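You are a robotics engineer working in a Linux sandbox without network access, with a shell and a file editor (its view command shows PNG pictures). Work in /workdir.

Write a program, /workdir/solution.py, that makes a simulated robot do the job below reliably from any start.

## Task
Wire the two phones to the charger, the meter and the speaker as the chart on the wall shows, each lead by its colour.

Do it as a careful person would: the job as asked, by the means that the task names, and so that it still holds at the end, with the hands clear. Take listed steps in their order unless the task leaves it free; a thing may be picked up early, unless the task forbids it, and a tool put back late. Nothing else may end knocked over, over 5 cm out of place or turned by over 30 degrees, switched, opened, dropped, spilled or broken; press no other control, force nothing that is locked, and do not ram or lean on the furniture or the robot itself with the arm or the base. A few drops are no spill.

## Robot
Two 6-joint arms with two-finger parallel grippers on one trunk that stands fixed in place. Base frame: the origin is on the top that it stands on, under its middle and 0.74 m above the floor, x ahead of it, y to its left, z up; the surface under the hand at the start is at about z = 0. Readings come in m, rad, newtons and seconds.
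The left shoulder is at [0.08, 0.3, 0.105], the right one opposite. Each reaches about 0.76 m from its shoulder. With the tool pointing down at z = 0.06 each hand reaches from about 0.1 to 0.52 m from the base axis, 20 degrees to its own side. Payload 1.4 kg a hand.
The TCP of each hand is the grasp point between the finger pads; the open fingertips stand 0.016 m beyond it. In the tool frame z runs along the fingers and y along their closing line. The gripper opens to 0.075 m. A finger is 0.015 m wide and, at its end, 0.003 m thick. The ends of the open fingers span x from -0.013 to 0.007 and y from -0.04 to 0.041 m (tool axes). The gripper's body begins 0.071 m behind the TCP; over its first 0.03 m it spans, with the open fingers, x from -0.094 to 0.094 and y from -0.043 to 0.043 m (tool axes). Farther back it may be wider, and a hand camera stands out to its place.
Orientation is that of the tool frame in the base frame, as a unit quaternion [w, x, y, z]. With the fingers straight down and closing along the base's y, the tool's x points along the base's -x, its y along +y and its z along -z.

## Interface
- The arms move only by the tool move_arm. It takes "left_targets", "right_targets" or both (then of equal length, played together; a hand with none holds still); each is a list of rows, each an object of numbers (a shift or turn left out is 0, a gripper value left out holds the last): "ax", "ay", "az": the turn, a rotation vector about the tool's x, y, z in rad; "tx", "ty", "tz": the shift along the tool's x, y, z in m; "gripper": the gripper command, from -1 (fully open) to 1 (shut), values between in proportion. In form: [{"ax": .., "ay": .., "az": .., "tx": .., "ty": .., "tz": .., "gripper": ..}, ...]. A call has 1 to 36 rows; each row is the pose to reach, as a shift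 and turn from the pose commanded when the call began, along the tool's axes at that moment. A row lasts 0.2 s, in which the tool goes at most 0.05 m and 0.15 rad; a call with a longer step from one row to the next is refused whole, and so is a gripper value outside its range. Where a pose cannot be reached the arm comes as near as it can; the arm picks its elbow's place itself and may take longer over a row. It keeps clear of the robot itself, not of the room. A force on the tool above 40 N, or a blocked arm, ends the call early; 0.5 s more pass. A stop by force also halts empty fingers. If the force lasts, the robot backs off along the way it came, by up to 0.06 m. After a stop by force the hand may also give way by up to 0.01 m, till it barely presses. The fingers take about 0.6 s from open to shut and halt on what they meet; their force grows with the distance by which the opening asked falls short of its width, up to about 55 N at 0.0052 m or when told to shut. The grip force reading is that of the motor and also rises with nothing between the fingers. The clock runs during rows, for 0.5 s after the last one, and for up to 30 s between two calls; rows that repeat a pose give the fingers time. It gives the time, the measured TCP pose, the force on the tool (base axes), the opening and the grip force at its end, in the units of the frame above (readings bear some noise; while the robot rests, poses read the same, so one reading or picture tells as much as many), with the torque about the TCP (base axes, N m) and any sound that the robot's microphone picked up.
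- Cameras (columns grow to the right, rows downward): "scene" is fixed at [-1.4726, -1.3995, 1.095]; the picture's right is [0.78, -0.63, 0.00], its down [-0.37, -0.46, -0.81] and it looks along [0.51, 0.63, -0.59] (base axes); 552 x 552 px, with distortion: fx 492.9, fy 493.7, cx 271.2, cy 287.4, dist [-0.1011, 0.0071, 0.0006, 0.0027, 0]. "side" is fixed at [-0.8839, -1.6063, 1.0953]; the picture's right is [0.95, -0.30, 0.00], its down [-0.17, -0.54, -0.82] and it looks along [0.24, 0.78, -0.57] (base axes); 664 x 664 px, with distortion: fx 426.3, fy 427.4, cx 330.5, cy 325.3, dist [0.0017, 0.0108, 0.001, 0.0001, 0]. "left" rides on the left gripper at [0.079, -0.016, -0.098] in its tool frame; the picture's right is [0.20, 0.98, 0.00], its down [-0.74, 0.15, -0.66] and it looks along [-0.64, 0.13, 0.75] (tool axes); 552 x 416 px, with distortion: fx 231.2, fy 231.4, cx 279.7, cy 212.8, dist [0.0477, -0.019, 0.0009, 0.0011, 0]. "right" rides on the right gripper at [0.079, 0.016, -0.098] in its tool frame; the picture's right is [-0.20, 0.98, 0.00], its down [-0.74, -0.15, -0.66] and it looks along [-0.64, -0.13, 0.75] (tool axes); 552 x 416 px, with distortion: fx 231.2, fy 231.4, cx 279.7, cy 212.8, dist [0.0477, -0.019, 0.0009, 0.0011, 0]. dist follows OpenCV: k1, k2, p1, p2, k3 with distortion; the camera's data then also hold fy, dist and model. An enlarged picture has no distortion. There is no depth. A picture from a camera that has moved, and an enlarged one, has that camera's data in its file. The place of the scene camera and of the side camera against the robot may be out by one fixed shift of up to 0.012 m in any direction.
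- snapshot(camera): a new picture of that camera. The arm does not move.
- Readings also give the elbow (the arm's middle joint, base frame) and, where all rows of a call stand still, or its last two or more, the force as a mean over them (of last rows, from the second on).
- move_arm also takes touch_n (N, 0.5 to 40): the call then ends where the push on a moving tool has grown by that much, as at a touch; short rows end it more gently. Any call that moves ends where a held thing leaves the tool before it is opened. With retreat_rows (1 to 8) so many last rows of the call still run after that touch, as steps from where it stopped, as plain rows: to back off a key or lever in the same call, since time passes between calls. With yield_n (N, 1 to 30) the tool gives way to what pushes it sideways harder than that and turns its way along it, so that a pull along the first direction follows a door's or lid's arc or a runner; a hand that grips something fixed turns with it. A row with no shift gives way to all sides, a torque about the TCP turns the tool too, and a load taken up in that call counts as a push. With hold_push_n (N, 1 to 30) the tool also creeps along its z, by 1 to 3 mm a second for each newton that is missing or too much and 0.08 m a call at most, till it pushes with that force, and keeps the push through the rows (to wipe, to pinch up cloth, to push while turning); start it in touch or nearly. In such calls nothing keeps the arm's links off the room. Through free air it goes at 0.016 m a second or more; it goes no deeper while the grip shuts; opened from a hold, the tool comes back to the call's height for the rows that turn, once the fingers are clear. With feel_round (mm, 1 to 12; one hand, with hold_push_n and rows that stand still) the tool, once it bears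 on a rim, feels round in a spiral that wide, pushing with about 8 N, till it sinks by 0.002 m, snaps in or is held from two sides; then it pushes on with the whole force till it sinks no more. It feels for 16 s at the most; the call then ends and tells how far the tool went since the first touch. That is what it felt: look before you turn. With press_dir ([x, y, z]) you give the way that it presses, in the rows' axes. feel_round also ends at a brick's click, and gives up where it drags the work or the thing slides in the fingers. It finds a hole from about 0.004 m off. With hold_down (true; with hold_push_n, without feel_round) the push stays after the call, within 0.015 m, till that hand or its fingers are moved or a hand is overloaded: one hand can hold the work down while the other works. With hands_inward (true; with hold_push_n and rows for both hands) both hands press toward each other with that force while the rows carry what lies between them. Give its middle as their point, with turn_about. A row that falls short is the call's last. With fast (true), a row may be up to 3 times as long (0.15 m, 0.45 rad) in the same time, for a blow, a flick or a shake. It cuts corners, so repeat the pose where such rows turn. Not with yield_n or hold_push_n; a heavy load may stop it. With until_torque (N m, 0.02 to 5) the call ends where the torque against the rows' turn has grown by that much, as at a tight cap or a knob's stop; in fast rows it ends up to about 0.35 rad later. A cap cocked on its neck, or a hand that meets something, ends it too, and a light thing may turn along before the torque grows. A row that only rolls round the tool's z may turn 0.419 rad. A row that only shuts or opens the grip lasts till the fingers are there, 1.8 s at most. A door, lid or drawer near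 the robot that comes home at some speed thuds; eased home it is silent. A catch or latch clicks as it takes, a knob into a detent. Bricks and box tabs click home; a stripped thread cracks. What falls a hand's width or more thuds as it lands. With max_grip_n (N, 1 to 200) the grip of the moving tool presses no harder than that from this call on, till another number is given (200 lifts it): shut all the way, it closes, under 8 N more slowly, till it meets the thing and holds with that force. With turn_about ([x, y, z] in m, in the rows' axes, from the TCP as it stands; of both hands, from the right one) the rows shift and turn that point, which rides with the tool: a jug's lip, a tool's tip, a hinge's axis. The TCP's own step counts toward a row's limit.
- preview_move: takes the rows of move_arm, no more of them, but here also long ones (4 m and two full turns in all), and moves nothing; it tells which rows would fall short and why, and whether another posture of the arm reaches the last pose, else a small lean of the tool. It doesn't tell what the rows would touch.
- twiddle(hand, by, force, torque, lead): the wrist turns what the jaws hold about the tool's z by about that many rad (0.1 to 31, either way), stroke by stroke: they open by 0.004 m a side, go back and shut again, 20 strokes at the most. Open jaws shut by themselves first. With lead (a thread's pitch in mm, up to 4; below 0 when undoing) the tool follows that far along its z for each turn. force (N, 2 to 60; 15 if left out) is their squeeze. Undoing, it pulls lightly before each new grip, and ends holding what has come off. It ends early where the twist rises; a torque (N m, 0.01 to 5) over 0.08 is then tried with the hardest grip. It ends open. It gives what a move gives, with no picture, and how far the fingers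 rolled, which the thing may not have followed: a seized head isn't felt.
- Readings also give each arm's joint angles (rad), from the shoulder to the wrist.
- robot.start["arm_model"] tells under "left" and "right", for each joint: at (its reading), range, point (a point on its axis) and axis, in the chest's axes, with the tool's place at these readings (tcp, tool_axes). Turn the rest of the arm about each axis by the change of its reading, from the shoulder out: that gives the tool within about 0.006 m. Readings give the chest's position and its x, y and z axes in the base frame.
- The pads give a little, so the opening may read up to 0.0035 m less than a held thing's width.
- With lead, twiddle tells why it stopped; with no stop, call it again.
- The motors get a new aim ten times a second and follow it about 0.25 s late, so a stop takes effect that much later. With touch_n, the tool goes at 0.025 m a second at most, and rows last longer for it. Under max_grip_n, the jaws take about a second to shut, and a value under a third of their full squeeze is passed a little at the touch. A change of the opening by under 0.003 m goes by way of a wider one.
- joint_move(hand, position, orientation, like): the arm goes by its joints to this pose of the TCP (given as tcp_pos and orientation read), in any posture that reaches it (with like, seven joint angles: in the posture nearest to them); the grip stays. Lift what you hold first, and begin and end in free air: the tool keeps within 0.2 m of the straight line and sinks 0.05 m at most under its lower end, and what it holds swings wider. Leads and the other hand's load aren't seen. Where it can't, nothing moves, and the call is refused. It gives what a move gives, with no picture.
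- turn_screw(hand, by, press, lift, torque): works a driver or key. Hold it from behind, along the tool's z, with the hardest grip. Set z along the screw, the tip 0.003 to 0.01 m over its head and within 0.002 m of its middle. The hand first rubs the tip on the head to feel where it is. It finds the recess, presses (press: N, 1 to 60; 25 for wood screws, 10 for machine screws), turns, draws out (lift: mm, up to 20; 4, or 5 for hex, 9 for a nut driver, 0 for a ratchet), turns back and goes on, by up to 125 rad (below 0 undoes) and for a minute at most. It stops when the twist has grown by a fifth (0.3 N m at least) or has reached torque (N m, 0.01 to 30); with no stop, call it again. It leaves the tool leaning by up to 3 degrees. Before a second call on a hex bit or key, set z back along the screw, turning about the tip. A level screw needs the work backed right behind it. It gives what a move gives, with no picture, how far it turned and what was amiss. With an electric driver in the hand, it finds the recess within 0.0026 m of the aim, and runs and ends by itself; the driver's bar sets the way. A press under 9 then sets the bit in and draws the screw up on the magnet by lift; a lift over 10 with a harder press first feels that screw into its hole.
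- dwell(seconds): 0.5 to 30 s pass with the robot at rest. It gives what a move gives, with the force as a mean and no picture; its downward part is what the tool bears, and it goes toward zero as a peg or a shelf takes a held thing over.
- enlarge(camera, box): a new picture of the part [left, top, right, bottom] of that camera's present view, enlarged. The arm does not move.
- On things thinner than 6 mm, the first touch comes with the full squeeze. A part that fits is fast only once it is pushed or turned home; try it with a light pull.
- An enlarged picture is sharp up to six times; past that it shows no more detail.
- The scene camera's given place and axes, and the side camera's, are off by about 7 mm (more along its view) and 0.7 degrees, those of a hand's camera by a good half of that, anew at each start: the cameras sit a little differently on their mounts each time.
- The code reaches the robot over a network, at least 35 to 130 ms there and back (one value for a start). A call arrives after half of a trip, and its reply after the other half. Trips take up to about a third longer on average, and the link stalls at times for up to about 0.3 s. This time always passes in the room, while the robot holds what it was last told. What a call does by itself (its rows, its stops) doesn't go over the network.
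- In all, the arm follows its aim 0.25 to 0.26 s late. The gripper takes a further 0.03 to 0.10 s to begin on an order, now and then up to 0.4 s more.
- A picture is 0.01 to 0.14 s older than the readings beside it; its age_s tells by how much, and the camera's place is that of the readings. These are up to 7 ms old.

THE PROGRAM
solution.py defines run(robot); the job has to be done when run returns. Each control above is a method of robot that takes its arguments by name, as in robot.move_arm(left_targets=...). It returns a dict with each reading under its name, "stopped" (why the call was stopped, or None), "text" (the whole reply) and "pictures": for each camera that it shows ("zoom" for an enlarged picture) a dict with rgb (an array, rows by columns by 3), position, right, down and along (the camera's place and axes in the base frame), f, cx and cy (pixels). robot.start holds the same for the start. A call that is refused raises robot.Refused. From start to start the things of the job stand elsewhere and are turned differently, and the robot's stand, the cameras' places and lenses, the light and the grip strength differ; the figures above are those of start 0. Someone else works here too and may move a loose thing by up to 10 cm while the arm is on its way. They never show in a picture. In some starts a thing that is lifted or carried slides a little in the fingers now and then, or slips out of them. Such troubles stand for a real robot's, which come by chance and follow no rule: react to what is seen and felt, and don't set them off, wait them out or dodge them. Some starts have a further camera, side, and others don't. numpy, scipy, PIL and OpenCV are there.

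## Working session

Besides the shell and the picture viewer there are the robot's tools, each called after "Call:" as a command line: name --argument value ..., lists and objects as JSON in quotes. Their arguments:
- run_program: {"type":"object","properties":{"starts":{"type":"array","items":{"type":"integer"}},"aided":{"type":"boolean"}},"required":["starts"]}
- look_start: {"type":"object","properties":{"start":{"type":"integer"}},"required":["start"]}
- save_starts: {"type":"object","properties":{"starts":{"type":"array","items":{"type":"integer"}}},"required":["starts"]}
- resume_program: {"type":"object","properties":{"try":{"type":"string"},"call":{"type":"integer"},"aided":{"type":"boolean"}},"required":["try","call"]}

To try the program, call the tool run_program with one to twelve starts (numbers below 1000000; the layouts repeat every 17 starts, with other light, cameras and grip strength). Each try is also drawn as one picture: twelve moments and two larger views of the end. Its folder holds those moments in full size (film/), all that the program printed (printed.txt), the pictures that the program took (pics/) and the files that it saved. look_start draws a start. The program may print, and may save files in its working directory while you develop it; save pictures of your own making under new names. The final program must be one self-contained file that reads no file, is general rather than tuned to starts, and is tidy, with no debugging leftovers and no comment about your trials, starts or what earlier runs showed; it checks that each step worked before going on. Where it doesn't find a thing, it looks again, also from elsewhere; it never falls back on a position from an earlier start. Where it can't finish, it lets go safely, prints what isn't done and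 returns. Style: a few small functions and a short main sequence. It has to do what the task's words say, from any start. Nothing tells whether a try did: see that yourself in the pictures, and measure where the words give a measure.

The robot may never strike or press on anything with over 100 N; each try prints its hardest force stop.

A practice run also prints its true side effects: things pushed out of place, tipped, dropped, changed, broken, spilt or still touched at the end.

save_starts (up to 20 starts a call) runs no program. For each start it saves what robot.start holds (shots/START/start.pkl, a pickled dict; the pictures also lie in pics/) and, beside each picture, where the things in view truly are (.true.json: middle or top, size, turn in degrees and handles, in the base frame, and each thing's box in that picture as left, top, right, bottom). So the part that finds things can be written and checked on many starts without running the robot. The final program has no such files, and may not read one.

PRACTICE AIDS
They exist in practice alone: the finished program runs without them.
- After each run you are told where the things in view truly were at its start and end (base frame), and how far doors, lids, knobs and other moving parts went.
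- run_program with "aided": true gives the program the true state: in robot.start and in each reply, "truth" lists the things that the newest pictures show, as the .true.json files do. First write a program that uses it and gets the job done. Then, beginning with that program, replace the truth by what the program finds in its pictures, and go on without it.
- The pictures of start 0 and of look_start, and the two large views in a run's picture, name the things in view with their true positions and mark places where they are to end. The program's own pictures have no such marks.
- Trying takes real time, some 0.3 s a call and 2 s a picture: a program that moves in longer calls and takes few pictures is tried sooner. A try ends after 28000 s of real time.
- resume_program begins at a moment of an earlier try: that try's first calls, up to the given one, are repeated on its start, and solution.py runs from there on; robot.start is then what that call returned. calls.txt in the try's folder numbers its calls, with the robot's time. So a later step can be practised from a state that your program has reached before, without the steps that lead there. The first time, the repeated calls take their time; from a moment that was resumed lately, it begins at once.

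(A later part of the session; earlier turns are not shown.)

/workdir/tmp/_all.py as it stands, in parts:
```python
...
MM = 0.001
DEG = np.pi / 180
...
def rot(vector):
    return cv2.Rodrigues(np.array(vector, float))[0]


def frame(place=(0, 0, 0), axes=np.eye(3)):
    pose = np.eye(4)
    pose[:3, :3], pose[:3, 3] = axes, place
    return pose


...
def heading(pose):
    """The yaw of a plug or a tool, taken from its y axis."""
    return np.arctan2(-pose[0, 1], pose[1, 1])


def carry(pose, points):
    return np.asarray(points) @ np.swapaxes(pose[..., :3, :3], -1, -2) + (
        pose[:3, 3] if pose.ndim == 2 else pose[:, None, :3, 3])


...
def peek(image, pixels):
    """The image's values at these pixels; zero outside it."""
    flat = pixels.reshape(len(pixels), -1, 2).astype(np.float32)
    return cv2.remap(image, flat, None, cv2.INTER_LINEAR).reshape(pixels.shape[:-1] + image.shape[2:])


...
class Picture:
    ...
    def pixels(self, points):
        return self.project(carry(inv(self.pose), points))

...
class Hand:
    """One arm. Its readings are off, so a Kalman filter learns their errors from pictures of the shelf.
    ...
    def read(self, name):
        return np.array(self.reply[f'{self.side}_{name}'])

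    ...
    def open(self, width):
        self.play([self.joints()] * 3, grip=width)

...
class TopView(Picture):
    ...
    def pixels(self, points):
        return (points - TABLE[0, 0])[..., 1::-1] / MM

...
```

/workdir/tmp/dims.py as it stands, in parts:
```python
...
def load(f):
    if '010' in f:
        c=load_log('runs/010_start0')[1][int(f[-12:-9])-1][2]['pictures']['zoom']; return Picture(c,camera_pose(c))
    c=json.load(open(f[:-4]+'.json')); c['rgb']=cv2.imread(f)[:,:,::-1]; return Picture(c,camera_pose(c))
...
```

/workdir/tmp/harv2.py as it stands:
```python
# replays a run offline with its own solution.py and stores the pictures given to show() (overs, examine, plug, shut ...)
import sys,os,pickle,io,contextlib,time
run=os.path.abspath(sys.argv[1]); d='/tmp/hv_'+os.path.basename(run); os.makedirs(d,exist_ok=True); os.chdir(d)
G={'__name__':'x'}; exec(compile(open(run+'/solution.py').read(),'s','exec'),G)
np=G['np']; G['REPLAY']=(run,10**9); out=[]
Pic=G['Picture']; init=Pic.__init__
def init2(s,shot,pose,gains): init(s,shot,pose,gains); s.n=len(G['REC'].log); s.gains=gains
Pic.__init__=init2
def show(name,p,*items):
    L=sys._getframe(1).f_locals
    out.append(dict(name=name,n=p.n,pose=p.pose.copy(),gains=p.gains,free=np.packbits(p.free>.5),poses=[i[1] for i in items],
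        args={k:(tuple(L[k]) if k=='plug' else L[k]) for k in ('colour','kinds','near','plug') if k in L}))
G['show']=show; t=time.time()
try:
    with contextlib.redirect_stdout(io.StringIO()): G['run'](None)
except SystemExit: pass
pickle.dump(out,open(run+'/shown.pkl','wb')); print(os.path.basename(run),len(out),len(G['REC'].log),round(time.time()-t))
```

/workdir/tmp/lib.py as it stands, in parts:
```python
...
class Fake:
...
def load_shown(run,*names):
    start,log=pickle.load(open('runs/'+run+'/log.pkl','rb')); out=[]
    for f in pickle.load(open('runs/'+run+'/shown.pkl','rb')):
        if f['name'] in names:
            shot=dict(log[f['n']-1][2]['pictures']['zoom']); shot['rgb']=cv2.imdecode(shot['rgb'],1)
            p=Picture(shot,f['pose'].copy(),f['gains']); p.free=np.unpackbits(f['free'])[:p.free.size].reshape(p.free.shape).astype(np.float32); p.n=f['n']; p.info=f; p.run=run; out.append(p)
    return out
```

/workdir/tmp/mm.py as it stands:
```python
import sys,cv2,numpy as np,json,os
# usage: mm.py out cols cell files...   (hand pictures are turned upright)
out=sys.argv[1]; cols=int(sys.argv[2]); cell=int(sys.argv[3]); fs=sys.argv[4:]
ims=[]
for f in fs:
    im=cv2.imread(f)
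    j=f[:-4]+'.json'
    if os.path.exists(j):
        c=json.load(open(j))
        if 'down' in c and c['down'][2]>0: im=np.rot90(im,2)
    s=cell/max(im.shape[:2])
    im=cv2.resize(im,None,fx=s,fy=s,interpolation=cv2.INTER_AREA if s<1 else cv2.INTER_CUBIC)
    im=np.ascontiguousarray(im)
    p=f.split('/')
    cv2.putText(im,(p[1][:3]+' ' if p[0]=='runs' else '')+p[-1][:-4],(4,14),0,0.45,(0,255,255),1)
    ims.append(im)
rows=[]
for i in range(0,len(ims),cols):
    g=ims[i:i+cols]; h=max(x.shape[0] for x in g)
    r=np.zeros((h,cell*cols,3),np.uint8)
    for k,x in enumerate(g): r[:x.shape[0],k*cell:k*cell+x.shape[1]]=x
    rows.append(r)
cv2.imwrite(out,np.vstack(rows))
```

View /workdir/runs/019_start7/film.png

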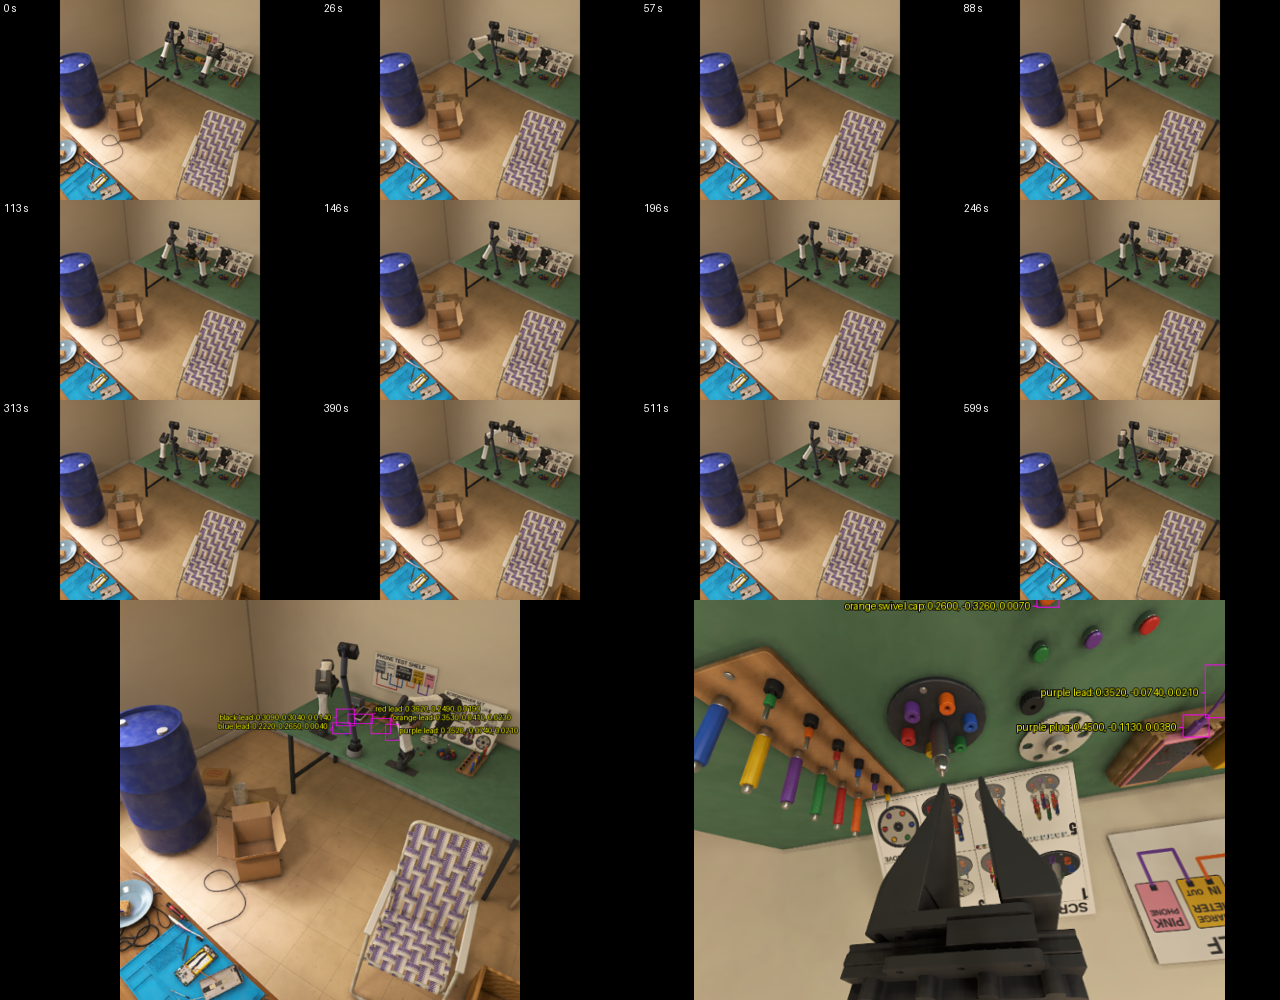

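```bash
cd /workdir && ls runs/019_start7 | tr '\n' ' ' | cut -c1-1800; echo; grep -n "Laying" runs/019_*/printed.txt; sed -n '/^\[216\]/,/^\[237\] MOVE/p' runs/019_start2/printed.txt | grep -v spot | cut -c1-200; python3 tmp/mm.py tmp/a.png 3 460 runs/019_start7/d0{34,36,38}_over.jpg runs/019_start7/d33*.jpg runs/019_start7/d36*_over.jpg runs/019_start7/d40*_over.jpg
```

```text
calls.txt d031_chart.jpg d033_over.jpg d035_over.jpg d038_over.jpg d040_over.jpg d043_over.jpg d044_examine.jpg d045_examine.jpg d047_plug.jpg d051_shut.jpg d058_held.jpg d079_over.jpg d080_examine.jpg d082_plug.jpg d086_shut.jpg d089_held.jpg d110_over.jpg d111_examine.jpg d112_examine.jpg d114_plug.jpg d118_shut.jpg d125_held.jpg d146_over.jpg d147_examine.jpg d149_plug.jpg d153_shut.jpg d156_held.jpg d179_over.jpg d181_over.jpg d182_examine.jpg d183_examine.jpg d185_plug.jpg d189_shut.jpg d196_held.jpg d221_over.jpg d222_examine.jpg d224_plug.jpg d228_shut.jpg d231_held.jpg d254_over.jpg d257_over.jpg d258_examine.jpg d259_examine.jpg d262_plug.jpg d266_shut.jpg d273_held.jpg d298_over.jpg d299_examine.jpg d301_plug.jpg d305_shut.jpg d308_held.jpg d333_over.jpg d334_examine.jpg d335_examine.jpg d337_plug.jpg d341_shut.jpg d348_held.jpg d370_over.jpg d371_examine.jpg d373_plug.jpg d377_shut.jpg d380_held.jpg d408_over.jpg d409_inspect.jpg d410_inspect.jpg d411_inspect.jpg d412_inspect.jpg d414_over.jpg d415_inspect.jpg d416_inspect.jpg d417_inspect.jpg d419_over.jpg d420_inspect.jpg d421_inspect.jpg d422_inspect.jpg film film.png log.pkl pics printed.txt solution.py 

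runs/019_start10/printed.txt:214:Laying a plug down again: a socket is not to be seen
runs/019_start2/printed.txt:247:Laying a plug down again: stopped in row 4 (left hand): the force on the tool passed its limit at 48 N (the readings are from after the stop); the commanded pose is now the measured one
[216]   examine blue (13, 8) [-151.4 -285.1 5.1 | -1.8 -2.1 -12.0] 0.56
[216]   examine blue (8, 13) [-153.6 -282.4 6.1 | -3.0 1.2 -11.9] 0.49
[216]   examine blue (16, 9) [-151.7 -286.6 4.2 | -0.1 1.3 -12.0] 0.97
[216]   examine blue (9, 16) [-156.5 -283.1 8.8 | -8.4 -0.4 -12.0] 0.47
[216] MOVE blue white phone USB (13, 8) [-139.5 -234.1 2.5 | 0.6 0.2 -11.7] True left 40 0 cost 0.06 [-120.  -30.] 303.4
[219]  plug [-141.3 -236.0 4.2 | -1.6 0.8 -12.0] [-1.4 -2.2 1.7 | -2.3 0.4 -0.3] 0.99
[219]   crowded 0.0
[221]  miss [2.4 1.2 2.6 | -0.1 0.2 0.1]
[222]  width 12.3 (13, 8) 12.6
  ![229] stopped in row 4 (left hand): the force on the tool passed its limit at 48 N (the readings are from after the stop); the commanded pose is now the measured one
Laying a plug down again: stopped in row 4 (left hand): the force on the tool passed its limit at 48 N (the readings are from after the stop); the commanded pose is now the measured one
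[229] PUT [-170.   50.    4.] 0 0.199
[235]   shelf 0 0.84 255 [1.3 -0.4 2.2 | -0.1 -0.3 -0.1]
[236]   examine blue (13, 8) [-102.3 -80.2 4.4 | 0.8 -1.7 -18.3] 0.54
[236]   examine blue (8, 13) [-101.8 -81.0 7.2 | 2.2 -3.8 -16.9] 0.32
[236]   examine blue (16, 9) [-101.6 -78.8 3.6 | -0.1 0.7 -18.4] 1.0
[236]   examine blue (9, 16) [-101.7 -76.1 7.8 | 17.3 -3.3 -11.2] 0.22
[237]   examine blue (13, 8) [-153.0 57.0 3.2 | -0.3 5.5 11.5] 1.0
[237]   examine blue (8, 13) [-153.5 58.9 7.9 | 14.2 -2.9 20.1] 0.32
[237]   examine blue (16, 9) [-152.7 58.3 1.5 | -1.9 8.5 11.1] 0.54
[237]   examine blue (9, 16) [-155.0 57.4 10.0 | 17.1 -8.8 14.6] 0.63
[237] MOVE blue white phone USB (13, 8) [-153.0 57.0 3.2 | -0.3 5.5 11.5] True left 40 0 cost 0.06 [-130.  -20.] 358.6[ WARN:0@0.025] global loadsave.cpp:275 findDecoder imread_('runs/019_start7/d034_over.jpg'): can't open/read file: check file path/integrity
Traceback (most recent call last):
  File "/workdir/tmp/mm.py", line 11, in <module>
    s=cell/max(im.shape[:2])
               ^^^^^^^^
AttributeError: 'NoneType' object has no attribute 'shape'
```

View /workdir/tmp/a.png

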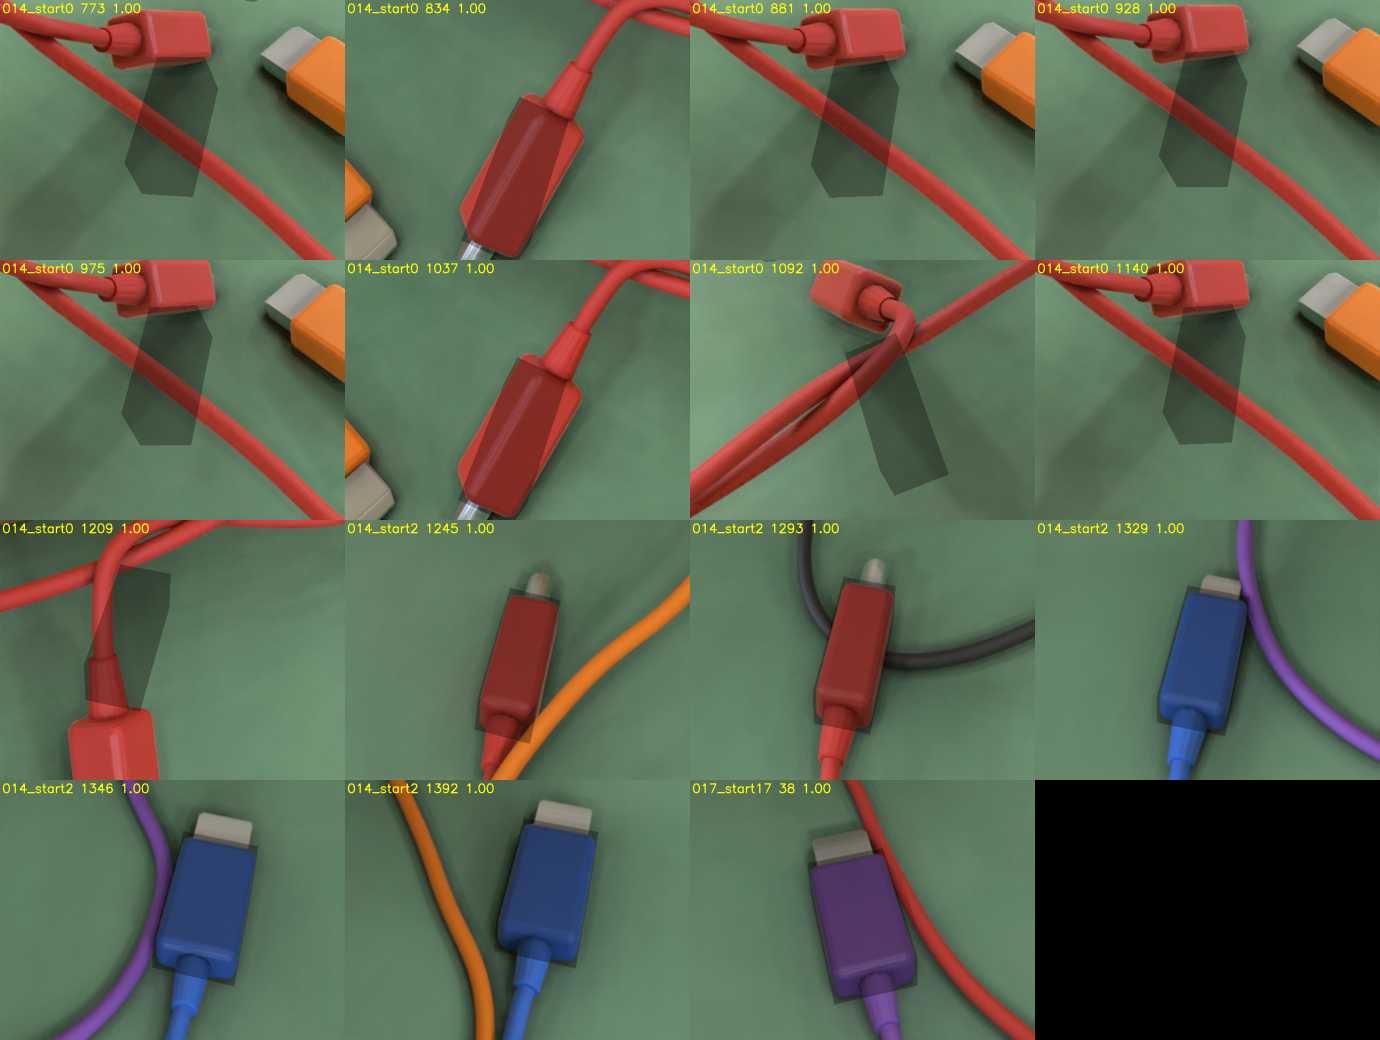

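```bash
cd /workdir && python3 tmp/mm.py tmp/a.png 3 460 runs/019_start7/d{035,079,179,221,254,298,333,370,408}_over.jpg; cat > tmp/calls.py <<'EOF'
# usage: calls.py RUN a b  : readings after calls a..b (1-based as printed)
exec(open('/workdir/tmp/lib.py').read())
start,log=pickle.load(open('runs/'+sys.argv[1]+'/log.pkl','rb'))
for i in range(int(sys.argv[2]),int(sys.argv[3])+1):
    n,k,r=log[i-1]
    if n=='enlarge': print(i,'enlarge',k['camera']); continue
    side=[s for s in('left','right') if s+'_targets' in k]; side=side[0] if side else None
    if not side: print(i,n,r.get('heard')); continue
    R=Rotation.from_quat(np.roll(r[side+'_orientation'],-1)).as_matrix(); P=frame(r[side+'_tcp_pos'],R)
    print(i,side,len(k[side+'_targets']),'rows t=%.0f'%r['clock'],np.round(np.array(r[side+'_tcp_pos'])*1000),'yaw %.0f tilt %.0f'%(heading(P)/DEG,np.arccos(-R[2,2])/DEG),'F',r[side+'_ft_force'],'w',r[side+'_width'],np.round(r[side+'_joint angles'],2).tolist(),r.get('heard') or '',(r['stopped'] or '')[:50])
EOF
python3 tmp/calls.py 019_start2 223 232; python3 tmp/calls.py 019_start0 271 278;  python3 tmp/calls.py 019_start7 340 348
```

```text
223 enlarge left
224 left 2 rows t=329 [299. -91.  26.] yaw -10 tilt 41 F [0.1, -1.1, -0.2] w 0.0117 [1.15, 0.46, 0.0, 1.74, 0.46, 2.12, 0.84]  
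225 left 26 rows t=336 [320. -89. 470.] yaw -55 tilt 76 F [0.0, -0.8, -1.6] w 0.0117 [0.99, 0.47, 0.0, 0.19, 1.14, 1.6, 0.02]  
226 left 11 rows t=339 [406.  76. 424.] yaw -32 tilt 61 F [1.3, -0.6, 0.1] w 0.0117 [0.58, 0.5, 0.0, 0.06, 1.52, 1.59, 0.02]  
227 dwell None
228 left 25 rows t=346 [562. 125. 100.] yaw -17 tilt 23 F [-5.7, 0.4, 22.7] w 0.0117 [0.32, 1.11, 0.0, 0.22, 1.42, 1.53, 0.05]  
229 left 15 rows t=348 [566. 123. 107.] yaw -15 tilt 25 F [-0.4, 0.3, 2.8] w 0.0117 [0.31, 1.03, 0.0, 0.36, 1.33, 1.52, 0.09]  stopped in row 4 (left hand): the force on the too
230 left 22 rows t=353 [293. 200.  36.] yaw 1 tilt 41 F [0.2, -0.8, 0.7] w 0.0117 [0.57, -0.43, 0.0, 2.63, 0.32, 1.94, 0.48]  
231 left 3 rows t=354 [286. 196.  24.] yaw 2 tilt 41 F [0.6, 0.4, -0.2] w 0.0117 [0.6, -0.43, 0.0, 2.68, 0.27, 1.95, 0.51]  
232 left 2 rows t=355 [285. 197.  23.] yaw 2 tilt 41 F [-0.5, 0.6, -0.2] w 0.0207 [0.6, -0.43, 0.0, 2.68, 0.27, 1.95, 0.51]  
271 left 4 rows t=388 [318.  80.  17.] yaw 30 tilt 21 F [-0.2, -0.4, 3.8] w 0.0136 [0.76, 0.31, 0.0, 1.89, 0.87, 1.92, 1.27]  
272 left 2 rows t=389 [319.  78.  17.] yaw 30 tilt 21 F [1.1, 0.2, 3.2] w 0.0031 [0.76, 0.3, 0.0, 1.9, 0.86, 1.92, 1.27]  
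273 enlarge left
274 left 14 rows t=392 [313. 152.  59.] yaw 1 tilt 32 F [8.5, -3.7, -0.8] w 0.0031 [0.58, -0.22, 0.0, 2.34, 0.5, 1.79, 0.57]  
275 left 10 rows t=396 [322. 150.  50.] yaw 1 tilt 36 F [-0.4, -0.5, -0.2] w 0.0031 [0.56, -0.21, 0.0, 2.4, 0.37, 1.78, 0.55]  stopped in row 10 (left hand): the arm was blocked
276 left 2 rows t=397 [313. 156.  46.] yaw 1 tilt 33 F [0.2, -0.7, -0.3] w 0.0121 [0.56, -0.22, 0.0, 2.4, 0.42, 1.78, 0.55]  
277 left 3 rows t=398 [300. 160. 104.] yaw 0 tilt 32 F [-0.7, 0.3, -1.1] w 0.0121 [0.57, -0.31, 0.0, 2.22, 0.72, 1.79, 0.55]  
278 left 7 rows t=400 [282.  97. 153.] yaw 0 tilt 10 F [-0.1, 0.7, -0.3] w 0.0121 [0.72, 0.13, 0.0, 1.56, 1.33, 1.7, 0.71]  
340 left 2 rows t=485 [310. 150.  21.] yaw 41 tilt 39 F [-0.7, -0.3, 1.7] w 0.0155 [0.78, 0.07, 0.0, 2.22, 0.74, 2.24, 1.48]  
341 enlarge left
342 left 2 rows t=487 [310. 150.  21.] yaw 41 tilt 39 F [-1.0, -0.2, 1.9] w 0.0148 [0.78, 0.07, 0.0, 2.22, 0.74, 2.24, 1.48]  
343 left 31 rows t=494 [324. 154. 469.] yaw -29 tilt 67 F [-0.7, 0.0, -1.4] w 0.0148 [0.52, -0.05, 0.0, 0.66, 1.36, 1.6, -0.01] pop, thud, thud 
344 left 18 rows t=499 [ 362. -154.  485.] yaw -56 tilt 89 F [-1.1, 1.3, -0.8] w 0.0148 [0.99, 0.56, 0.0, 0.29, 0.74, 1.59, -0.01]  
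345 dwell None
346 left 27 rows t=507 [285. -32. 158.] yaw -56 tilt 42 F [2.0, -1.0, 0.5] w 0.0148 [0.98, 0.0, 0.0, 1.82, 0.59, 1.58, -0.01]  
347 left 15 rows t=511 [388. -48.  48.] yaw -1 tilt 42 F [-1.8, 1.4, -0.5] w 0.0148 [0.94, 0.49, 0.0, 1.62, 0.51, 2.11, 0.78]  
348 enlarge left
```

View /workdir/tmp/a.png

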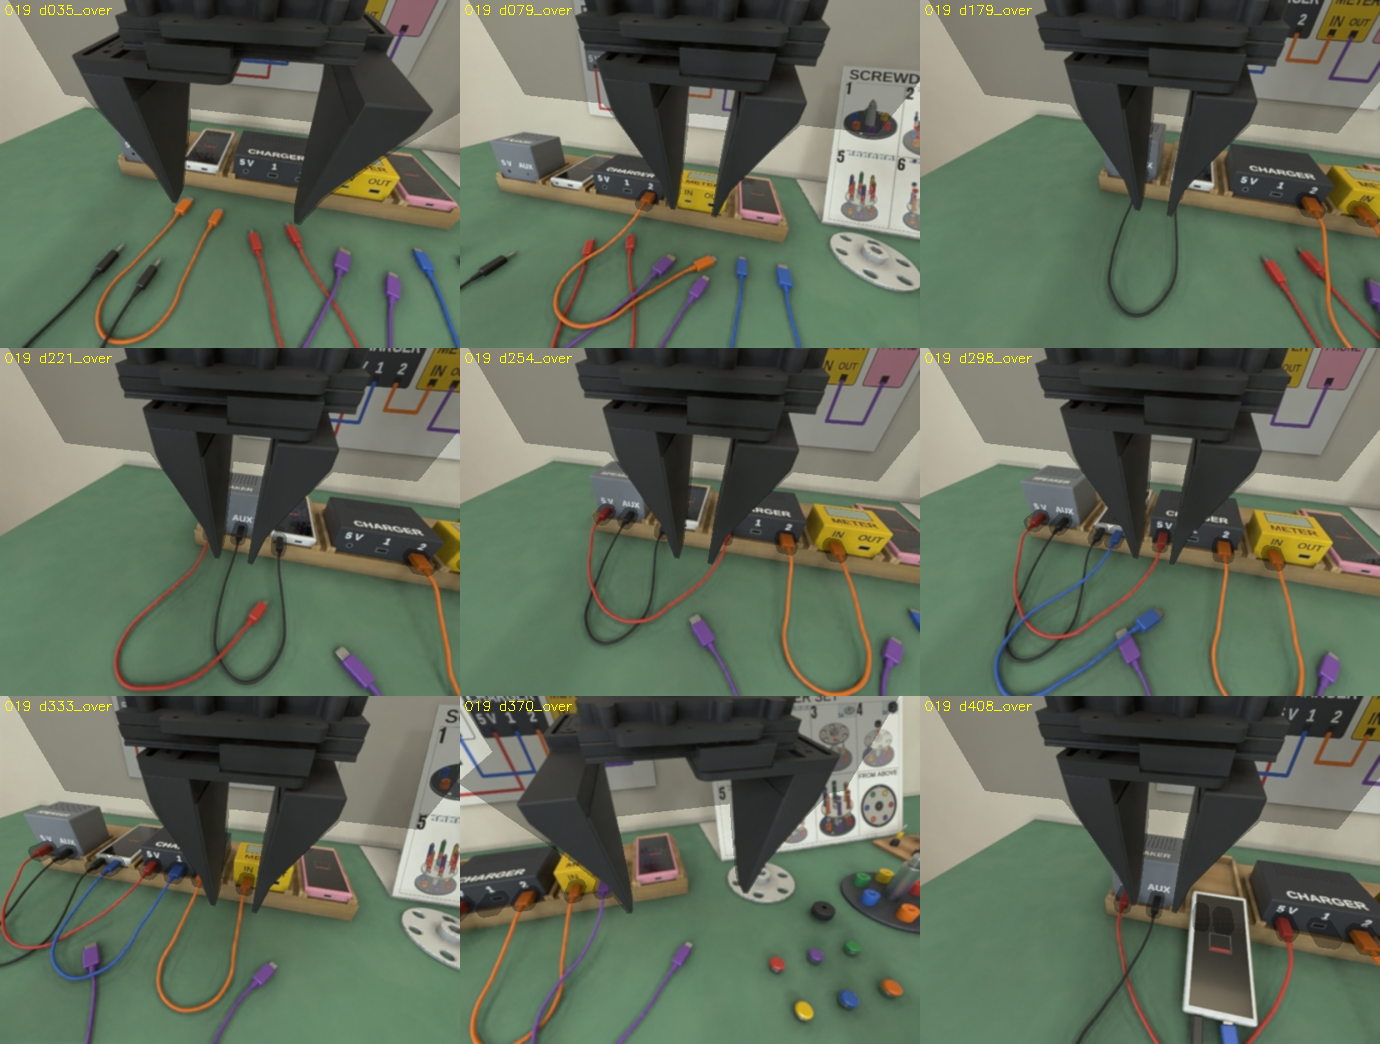

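```bash
cd /workdir && ls runs/019_start0 | grep -E "d(14|15|16|17|18|25|26|27|28|29)" | tr '\n' ' '; ls runs/019_start10 | grep -E "d(20|21|22)" | tr '\n' ' '; sed -n '/^\[196\] MOVE/,/^\[219\] PUT/p' runs/019_start10/printed.txt | grep -v spot | cut -c1-150;  sed -n '/^\[149\]/,/^\[188\] MOVE/p' runs/019_start0/printed.txt | grep -v spot | cut -c1-150; python3 tmp/mm.py tmp/a.png 4 345 runs/019_start7/d337_plug.jpg runs/019_start7/d341_shut.jpg runs/019_start0/d149_over.jpg runs/019_start0/d150_examine.jpg runs/019_start0/d152_plug.jpg runs/019_start0/d15?_shut.jpg runs/019_start0/d16?_{cable,shut}.jpg runs/019_start0/d257_over.jpg runs/019_start0/d258_examine.jpg runs/019_start0/d26?_{plug,over,cable}.jpg runs/019_start10/d21?_noshelf.jpg; python3 -c "
exec(open('tmp/lib.py').read())
h=Hand(Fake(pickle.load(open('shots/0/start.pkl','rb'))),'left'); print(h.limits.T,h.zero,h.points)
for e in np.arange(-.2,.8,.1):
    q=h.zero.copy(); q[2]=e; q[3]=0;q[4]=0
    import itertools
    pose=np.eye(4)
    for a,p,d in list(zip(h.axes,h.points,q-h.zero))[:3]:
        t=rot(a*d); pose=pose@frame(p-t@p,t)
    print(round(e,1),round(norm(carry(pose,h.points[3])-h.points[1]),4),end='; ')
"
```

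```text
d149_over.jpg d150_examine.jpg d152_plug.jpg d156_shut.jpg d160_over.jpg d161_examine.jpg d163_cable.jpg d170_over.jpg d171_examine.jpg d172_examine.jpg d174_over.jpg d175_examine.jpg d177_cable.jpg d181_shut.jpg d187_over.jpg d188_examine.jpg d257_over.jpg d258_examine.jpg d261_plug.jpg d266_over.jpg d267_examine.jpg d269_cable.jpg d273_shut.jpg d279_over.jpg d280_examine.jpg d282_plug.jpg d286_shut.jpg d293_over.jpg d294_examine.jpg d296_plug.jpg d202_shut.jpg d209_held.jpg d219_noshelf.jpg d226_over.jpg d227_examine.jpg d228_examine.jpg [196] MOVE blue charger 1 (16, 9) [-143.4 -281.5 2.7 | 0.5 0.8 -32.7] True right 40 0 cost 0.03 [-140.   10.] 274.5
[198]  plug [-144.9 -281.8 2.3 | 0.6 0.5 -32.7] [-1.1 -1.0 -0.5 | 0.1 -0.3 0.1] 1.0
[198]   crowded 0.0
[200]  miss [1.7 0.2 2.9 | -0.3 0.3 0.1]
[201]  width 15.6 (16, 9) 7.5
[209]  held [-1.1 -0.4 -0.2 | 0.3 -0.5 0.3] 0.94
[211]   shelf 0 0.65 172 [1.3 -1.2 2.8 | 0.4 -0.0 -0.5]
[213]   shelf 0 0.58 181 [-0.6 -1.1 -0.4 | -0.3 0.2 -0.2]
[213]  aim [-1.1 1.7 1.3 | -0.0 0.0 0.3]
[215]   shelf 0 0.56 178 [-0.3 -0.6 -0.3 | -0.2 0.1 -0.2]
[215]  aim [-0.4 -0.9 -0.0 | 0.0 -0.0 -0.3]
[217]   shelf 0 0.55 181 [-0.1 -0.7 -0.5 | -0.4 0.2 -0.2]
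[217]   shelf 1 0.55 181 [-0.1 -0.7 -0.5 | -0.4 0.2 -0.2]
[217]  aim [-0.5 1.0 0.2 | 0.2 0.4 0.1]
[219]   shelf 0 0.53 179 [0.0 -0.7 -0.3 | -0.2 0.2 -0.2]
[219]   shelf 1 0.53 179 [0.0 -0.7 -0.3 | -0.2 0.2 -0.2]
[219]   shelf 2 0.53 179 [0.0 -0.6 -0.3 | -0.2 0.2 -0.2]
Laying a plug down again: a socket is not to be seen
[219] PUT [-120.  -70.    4.] 0 0.0
[149]   shelf 0 0.84 306 [0.8 0.5 0.9 | -0.0 -0.2 0.2]
[150]   examine orange (13, 8) [-93.0 -188.0 5.5 | -0.1 -8.4 -45.5] 0.67
[150]   examine orange (8, 13) [-98.6 -186.2 12.6 | -27.7 4.0 -46.1] 0.75
[150] MOVE orange meter IN (8, 13) [-98.6 -186.2 12.6 | -27.7 4.0 -46.1] False right 22 0 cost 0.96 None 212.0
[152]  plug [-106.3 -189.4 17.3 | -23.1 0.3 -47.4] [-2.5 -9.2 1.1 | 5.4 -1.2 -1.7] 0.82
[152]   crowded 0.53
[154]  miss [2.4 -1.3 2.2 | 0.6 0.1 -0.1]
[155]  width 14.0 (8, 13) 13.4
Trying again: the fingers do not close on a orange plug alone
[160]   shelf 0 0.94 311 [1.0 0.8 0.6 | -0.1 -0.3 0.1]
[161]   examine orange (13, 8) [-102.8 -185.0 10.7 | -1.8 -12.0 -51.9] 0.87
[161]   examine orange (8, 13) [-106.1 -185.4 16.3 | -30.2 -1.4 -56.0] 0.82
[161] MOVE orange meter IN (4, 4) [-132.0 -147.4 2.0 | 0.0 0.0 -40.0] False right 22 0 cost 1.96 None 226.0
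[163]  cable ['[-6.8 -5.2 0.0 | 0.0 0.0 -10.0]', '[16.9 -10.1 0.0 | 0.0 0.0 -10.0]']
[165]  miss [0.4 0.5 2.1 | 0.0 -0.0 -0.1]
  ![166] stopped in row 2 (right hand): the held thing left the tool; the commanded pose is now the measured one
Trying again: stopped in row 2 (right hand): the held thing left the tool; the commanded pose is now the measured one
[170]   shelf 0 0.86 293 [0.8 0.7 0.9 | 0.0 -0.2 0.0]
[171]   examine orange (13, 8) [-98.7 -186.9 10.2 | -7.9 -8.2 -57.3] 0.36
[171]   examine orange (8, 13) [-97.7 -185.5 9.4 | -4.2 -8.8 -58.1] 0.51
[172]   examine orange (13, 8) [-114.6 -149.6 4.6 | 0.2 0.3 107.9] 0.12
[172]   examine orange (8, 13) [-120.0 -146.5 6.1 | -3.8 -3.4 117.6] 0.22
[174]   shelf 0 0.9 268 [0.5 -0.0 0.3 | 0.0 -0.1 0.2]
[175]   examine orange (13, 8) [-100.5 -183.1 9.0 | -5.0 -5.7 -55.8] 0.75
[175]   examine orange (8, 13) [-100.9 -184.8 8.7 | -5.4 -8.8 -58.4] 0.48
[175] MOVE orange meter IN (4, 4) [-140.6 -132.0 2.0 | 0.0 0.0 -50.0] False right 22 0 cost 1.96 None 242.8
[177]  cable ['[11.8 -4.6 0.0 | 0.0 0.0 0.0]', '[-12.4 -3.9 0.0 | 0.0 0.0 0.0]']
[179]  miss [0.6 -0.1 2.0 | 0.1 -0.1 -0.3]
[180]  width 2.8 (4, 4) 7.7
[181] PUT [-110. -140.    4.] 0 0.029
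[187]   shelf 0 0.87 317 [1.2 1.2 0.5 | 0.1 -0.3 0.2]
[188]   examine orange (13, 8) [-141.3 -190.6 2.7 | 6.3 9.7 -56.9] 0.81
[188]   examine orange (8, 13) [-141.5 -189.7 5.6 | -0.7 3.2 -60.5] 0.38
[188] MOVE orange meter IN (13, 8) [-141.3 -190.6 2.7 | 6.3 9.7 -56.9] True right 40 0 cost 0.03 None 264.3
[[-2.58 -1.54  0.03 -1.54  0.03 -2.06]
 [ 3.02  2.06  3.05  1.54  3.11  2.06]] [0.01 0.45 1.36 1.37 1.57 0.01] [[0.06 0.3  0.06]
 [0.08 0.3  0.11]
 [0.19 0.3  0.34]
 [0.45 0.3  0.35]
 [0.48 0.3  0.27]
 [0.44 0.3  0.24]]
-0.2 0.5038; -0.1 0.5088; 0.0 0.5125; 0.1 0.515; 0.2 0.5161; 0.3 0.516; 0.4 0.5146; 0.5 0.5119; 0.6 0.5079; 0.7 0.5027; [ WARN:0@0.077] global loadsave.cpp:275 findDecoder imread_('runs/019_start0/d16?_shut.jpg'): can't open/read file: check file path/integrity
Traceback (most recent call last):
  File "/workdir/tmp/mm.py", line 11, in <module>
    s=cell/max(im.shape[:2])
               ^^^^^^^^
AttributeError: 'NoneType' object has no attribute 'shape'
```

View /workdir/tmp/a.png

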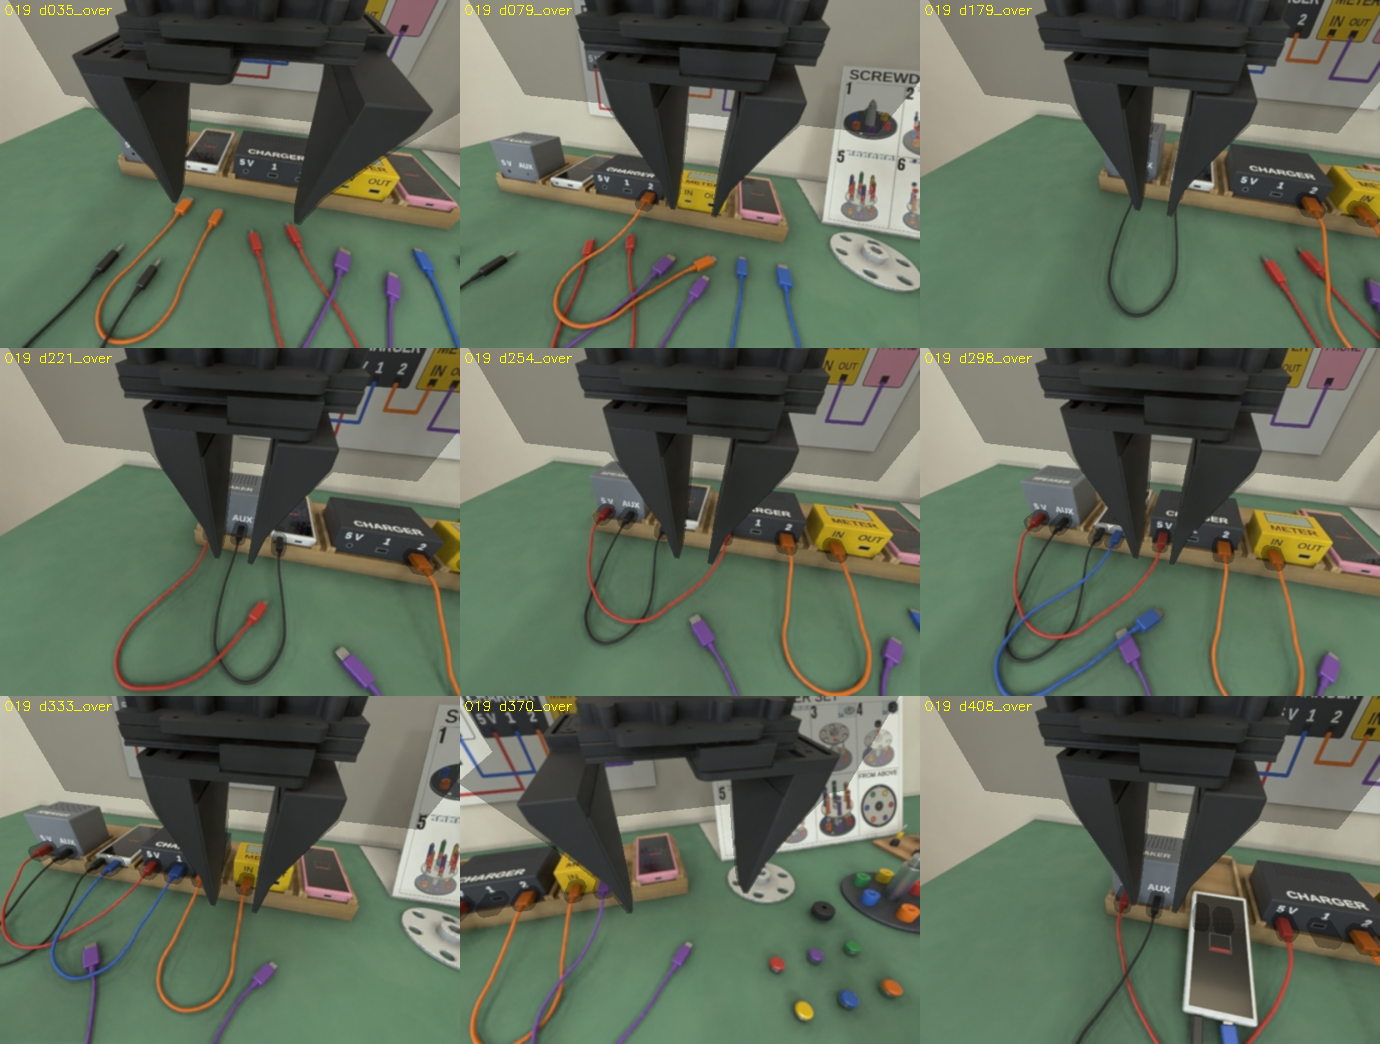

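```bash
cd /workdir && sed -i 's/fs=sys.argv\[4:\]/fs=[f for f in sys.argv[4:] if os.path.exists(f)]/' tmp/mm.py && python3 tmp/mm.py tmp/a.png 4 345 runs/019_start7/d337_plug.jpg runs/019_start7/d341_shut.jpg runs/019_start0/d149_over.jpg runs/019_start0/d150_examine.jpg runs/019_start0/d152_plug.jpg runs/019_start0/d163_cable.jpg runs/019_start0/d187_over.jpg runs/019_start0/d257_over.jpg runs/019_start0/d258_examine.jpg runs/019_start0/d261_plug.jpg runs/019_start0/d266_over.jpg runs/019_start10/d219_noshelf.jpg && echo ok
```

```text
ok
```

View /workdir/tmp/a.png

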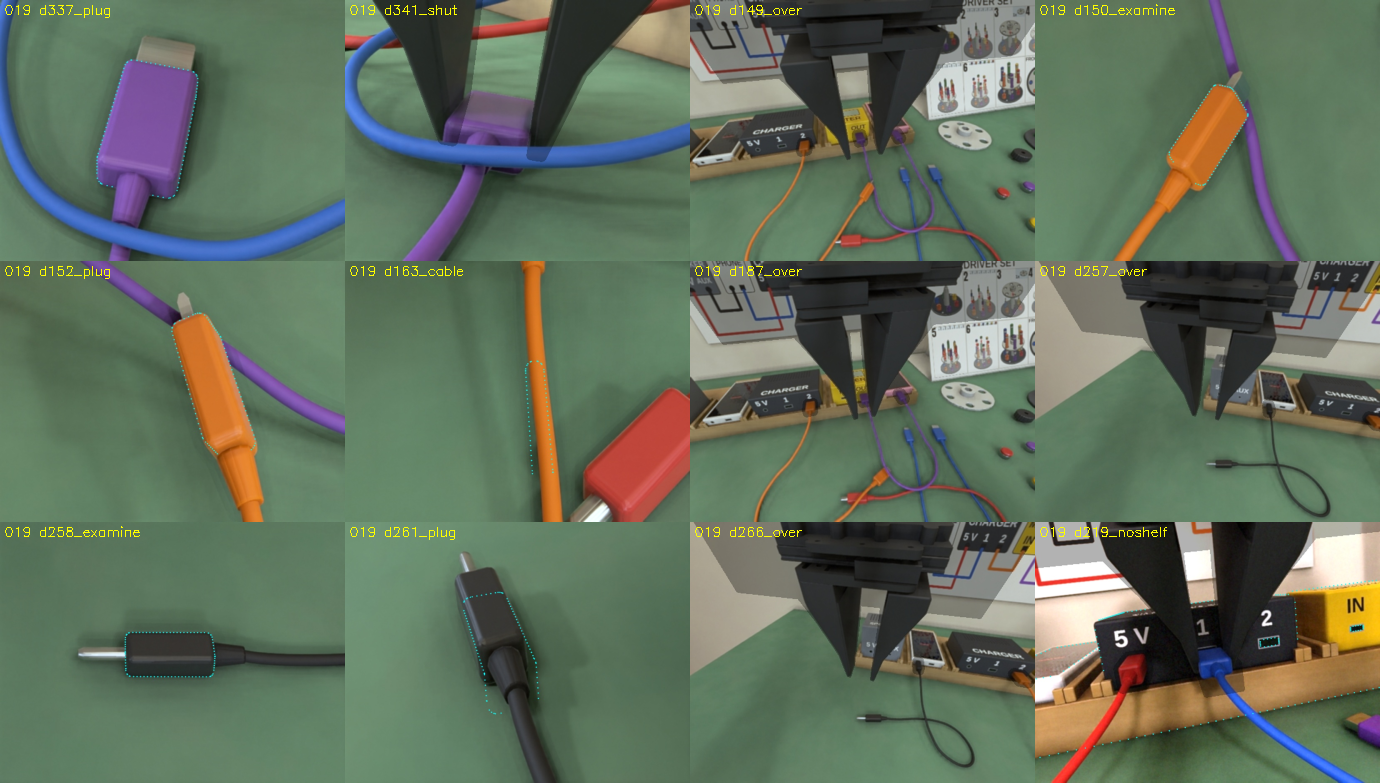

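```bash
cd /workdir && for r in 019_start0 019_start10; do python3 tmp/harv2.py runs/$r & done; wait; cat > tmp/edge.py <<'EOF'
exec(open('/workdir/tmp/lib.py').read())
T=np.dstack(np.broadcast_arrays(np.c_[-450:200:2], np.r_[-500:1000:2], 0)) * MM
ims=[]
for r in ('019_start0','019_start10'):
    p=max(load_shown(r,'over'),key=lambda p:p.pose[1,3])
    im=np.ascontiguousarray((np.clip(peek(p.rgb*p.free[...,None],p.pixels(T)),0,1)**.7*255).astype(np.uint8)[::-1,::-1,::-1])
    for y in range(-400,1000,100): cv2.putText(im,str(y),((1000-y)//2,320),0,.35,(0,255,255)); cv2.line(im,((1000-y)//2,300),((1000-y)//2,325),(0,255,255))
    ims.append(im)
cv2.imwrite('tmp/a.png',np.vstack(ims))
EOF
python3 tmp/edge.py
```

```text
019_start10 90 480 113
019_start0 106 509 126
```

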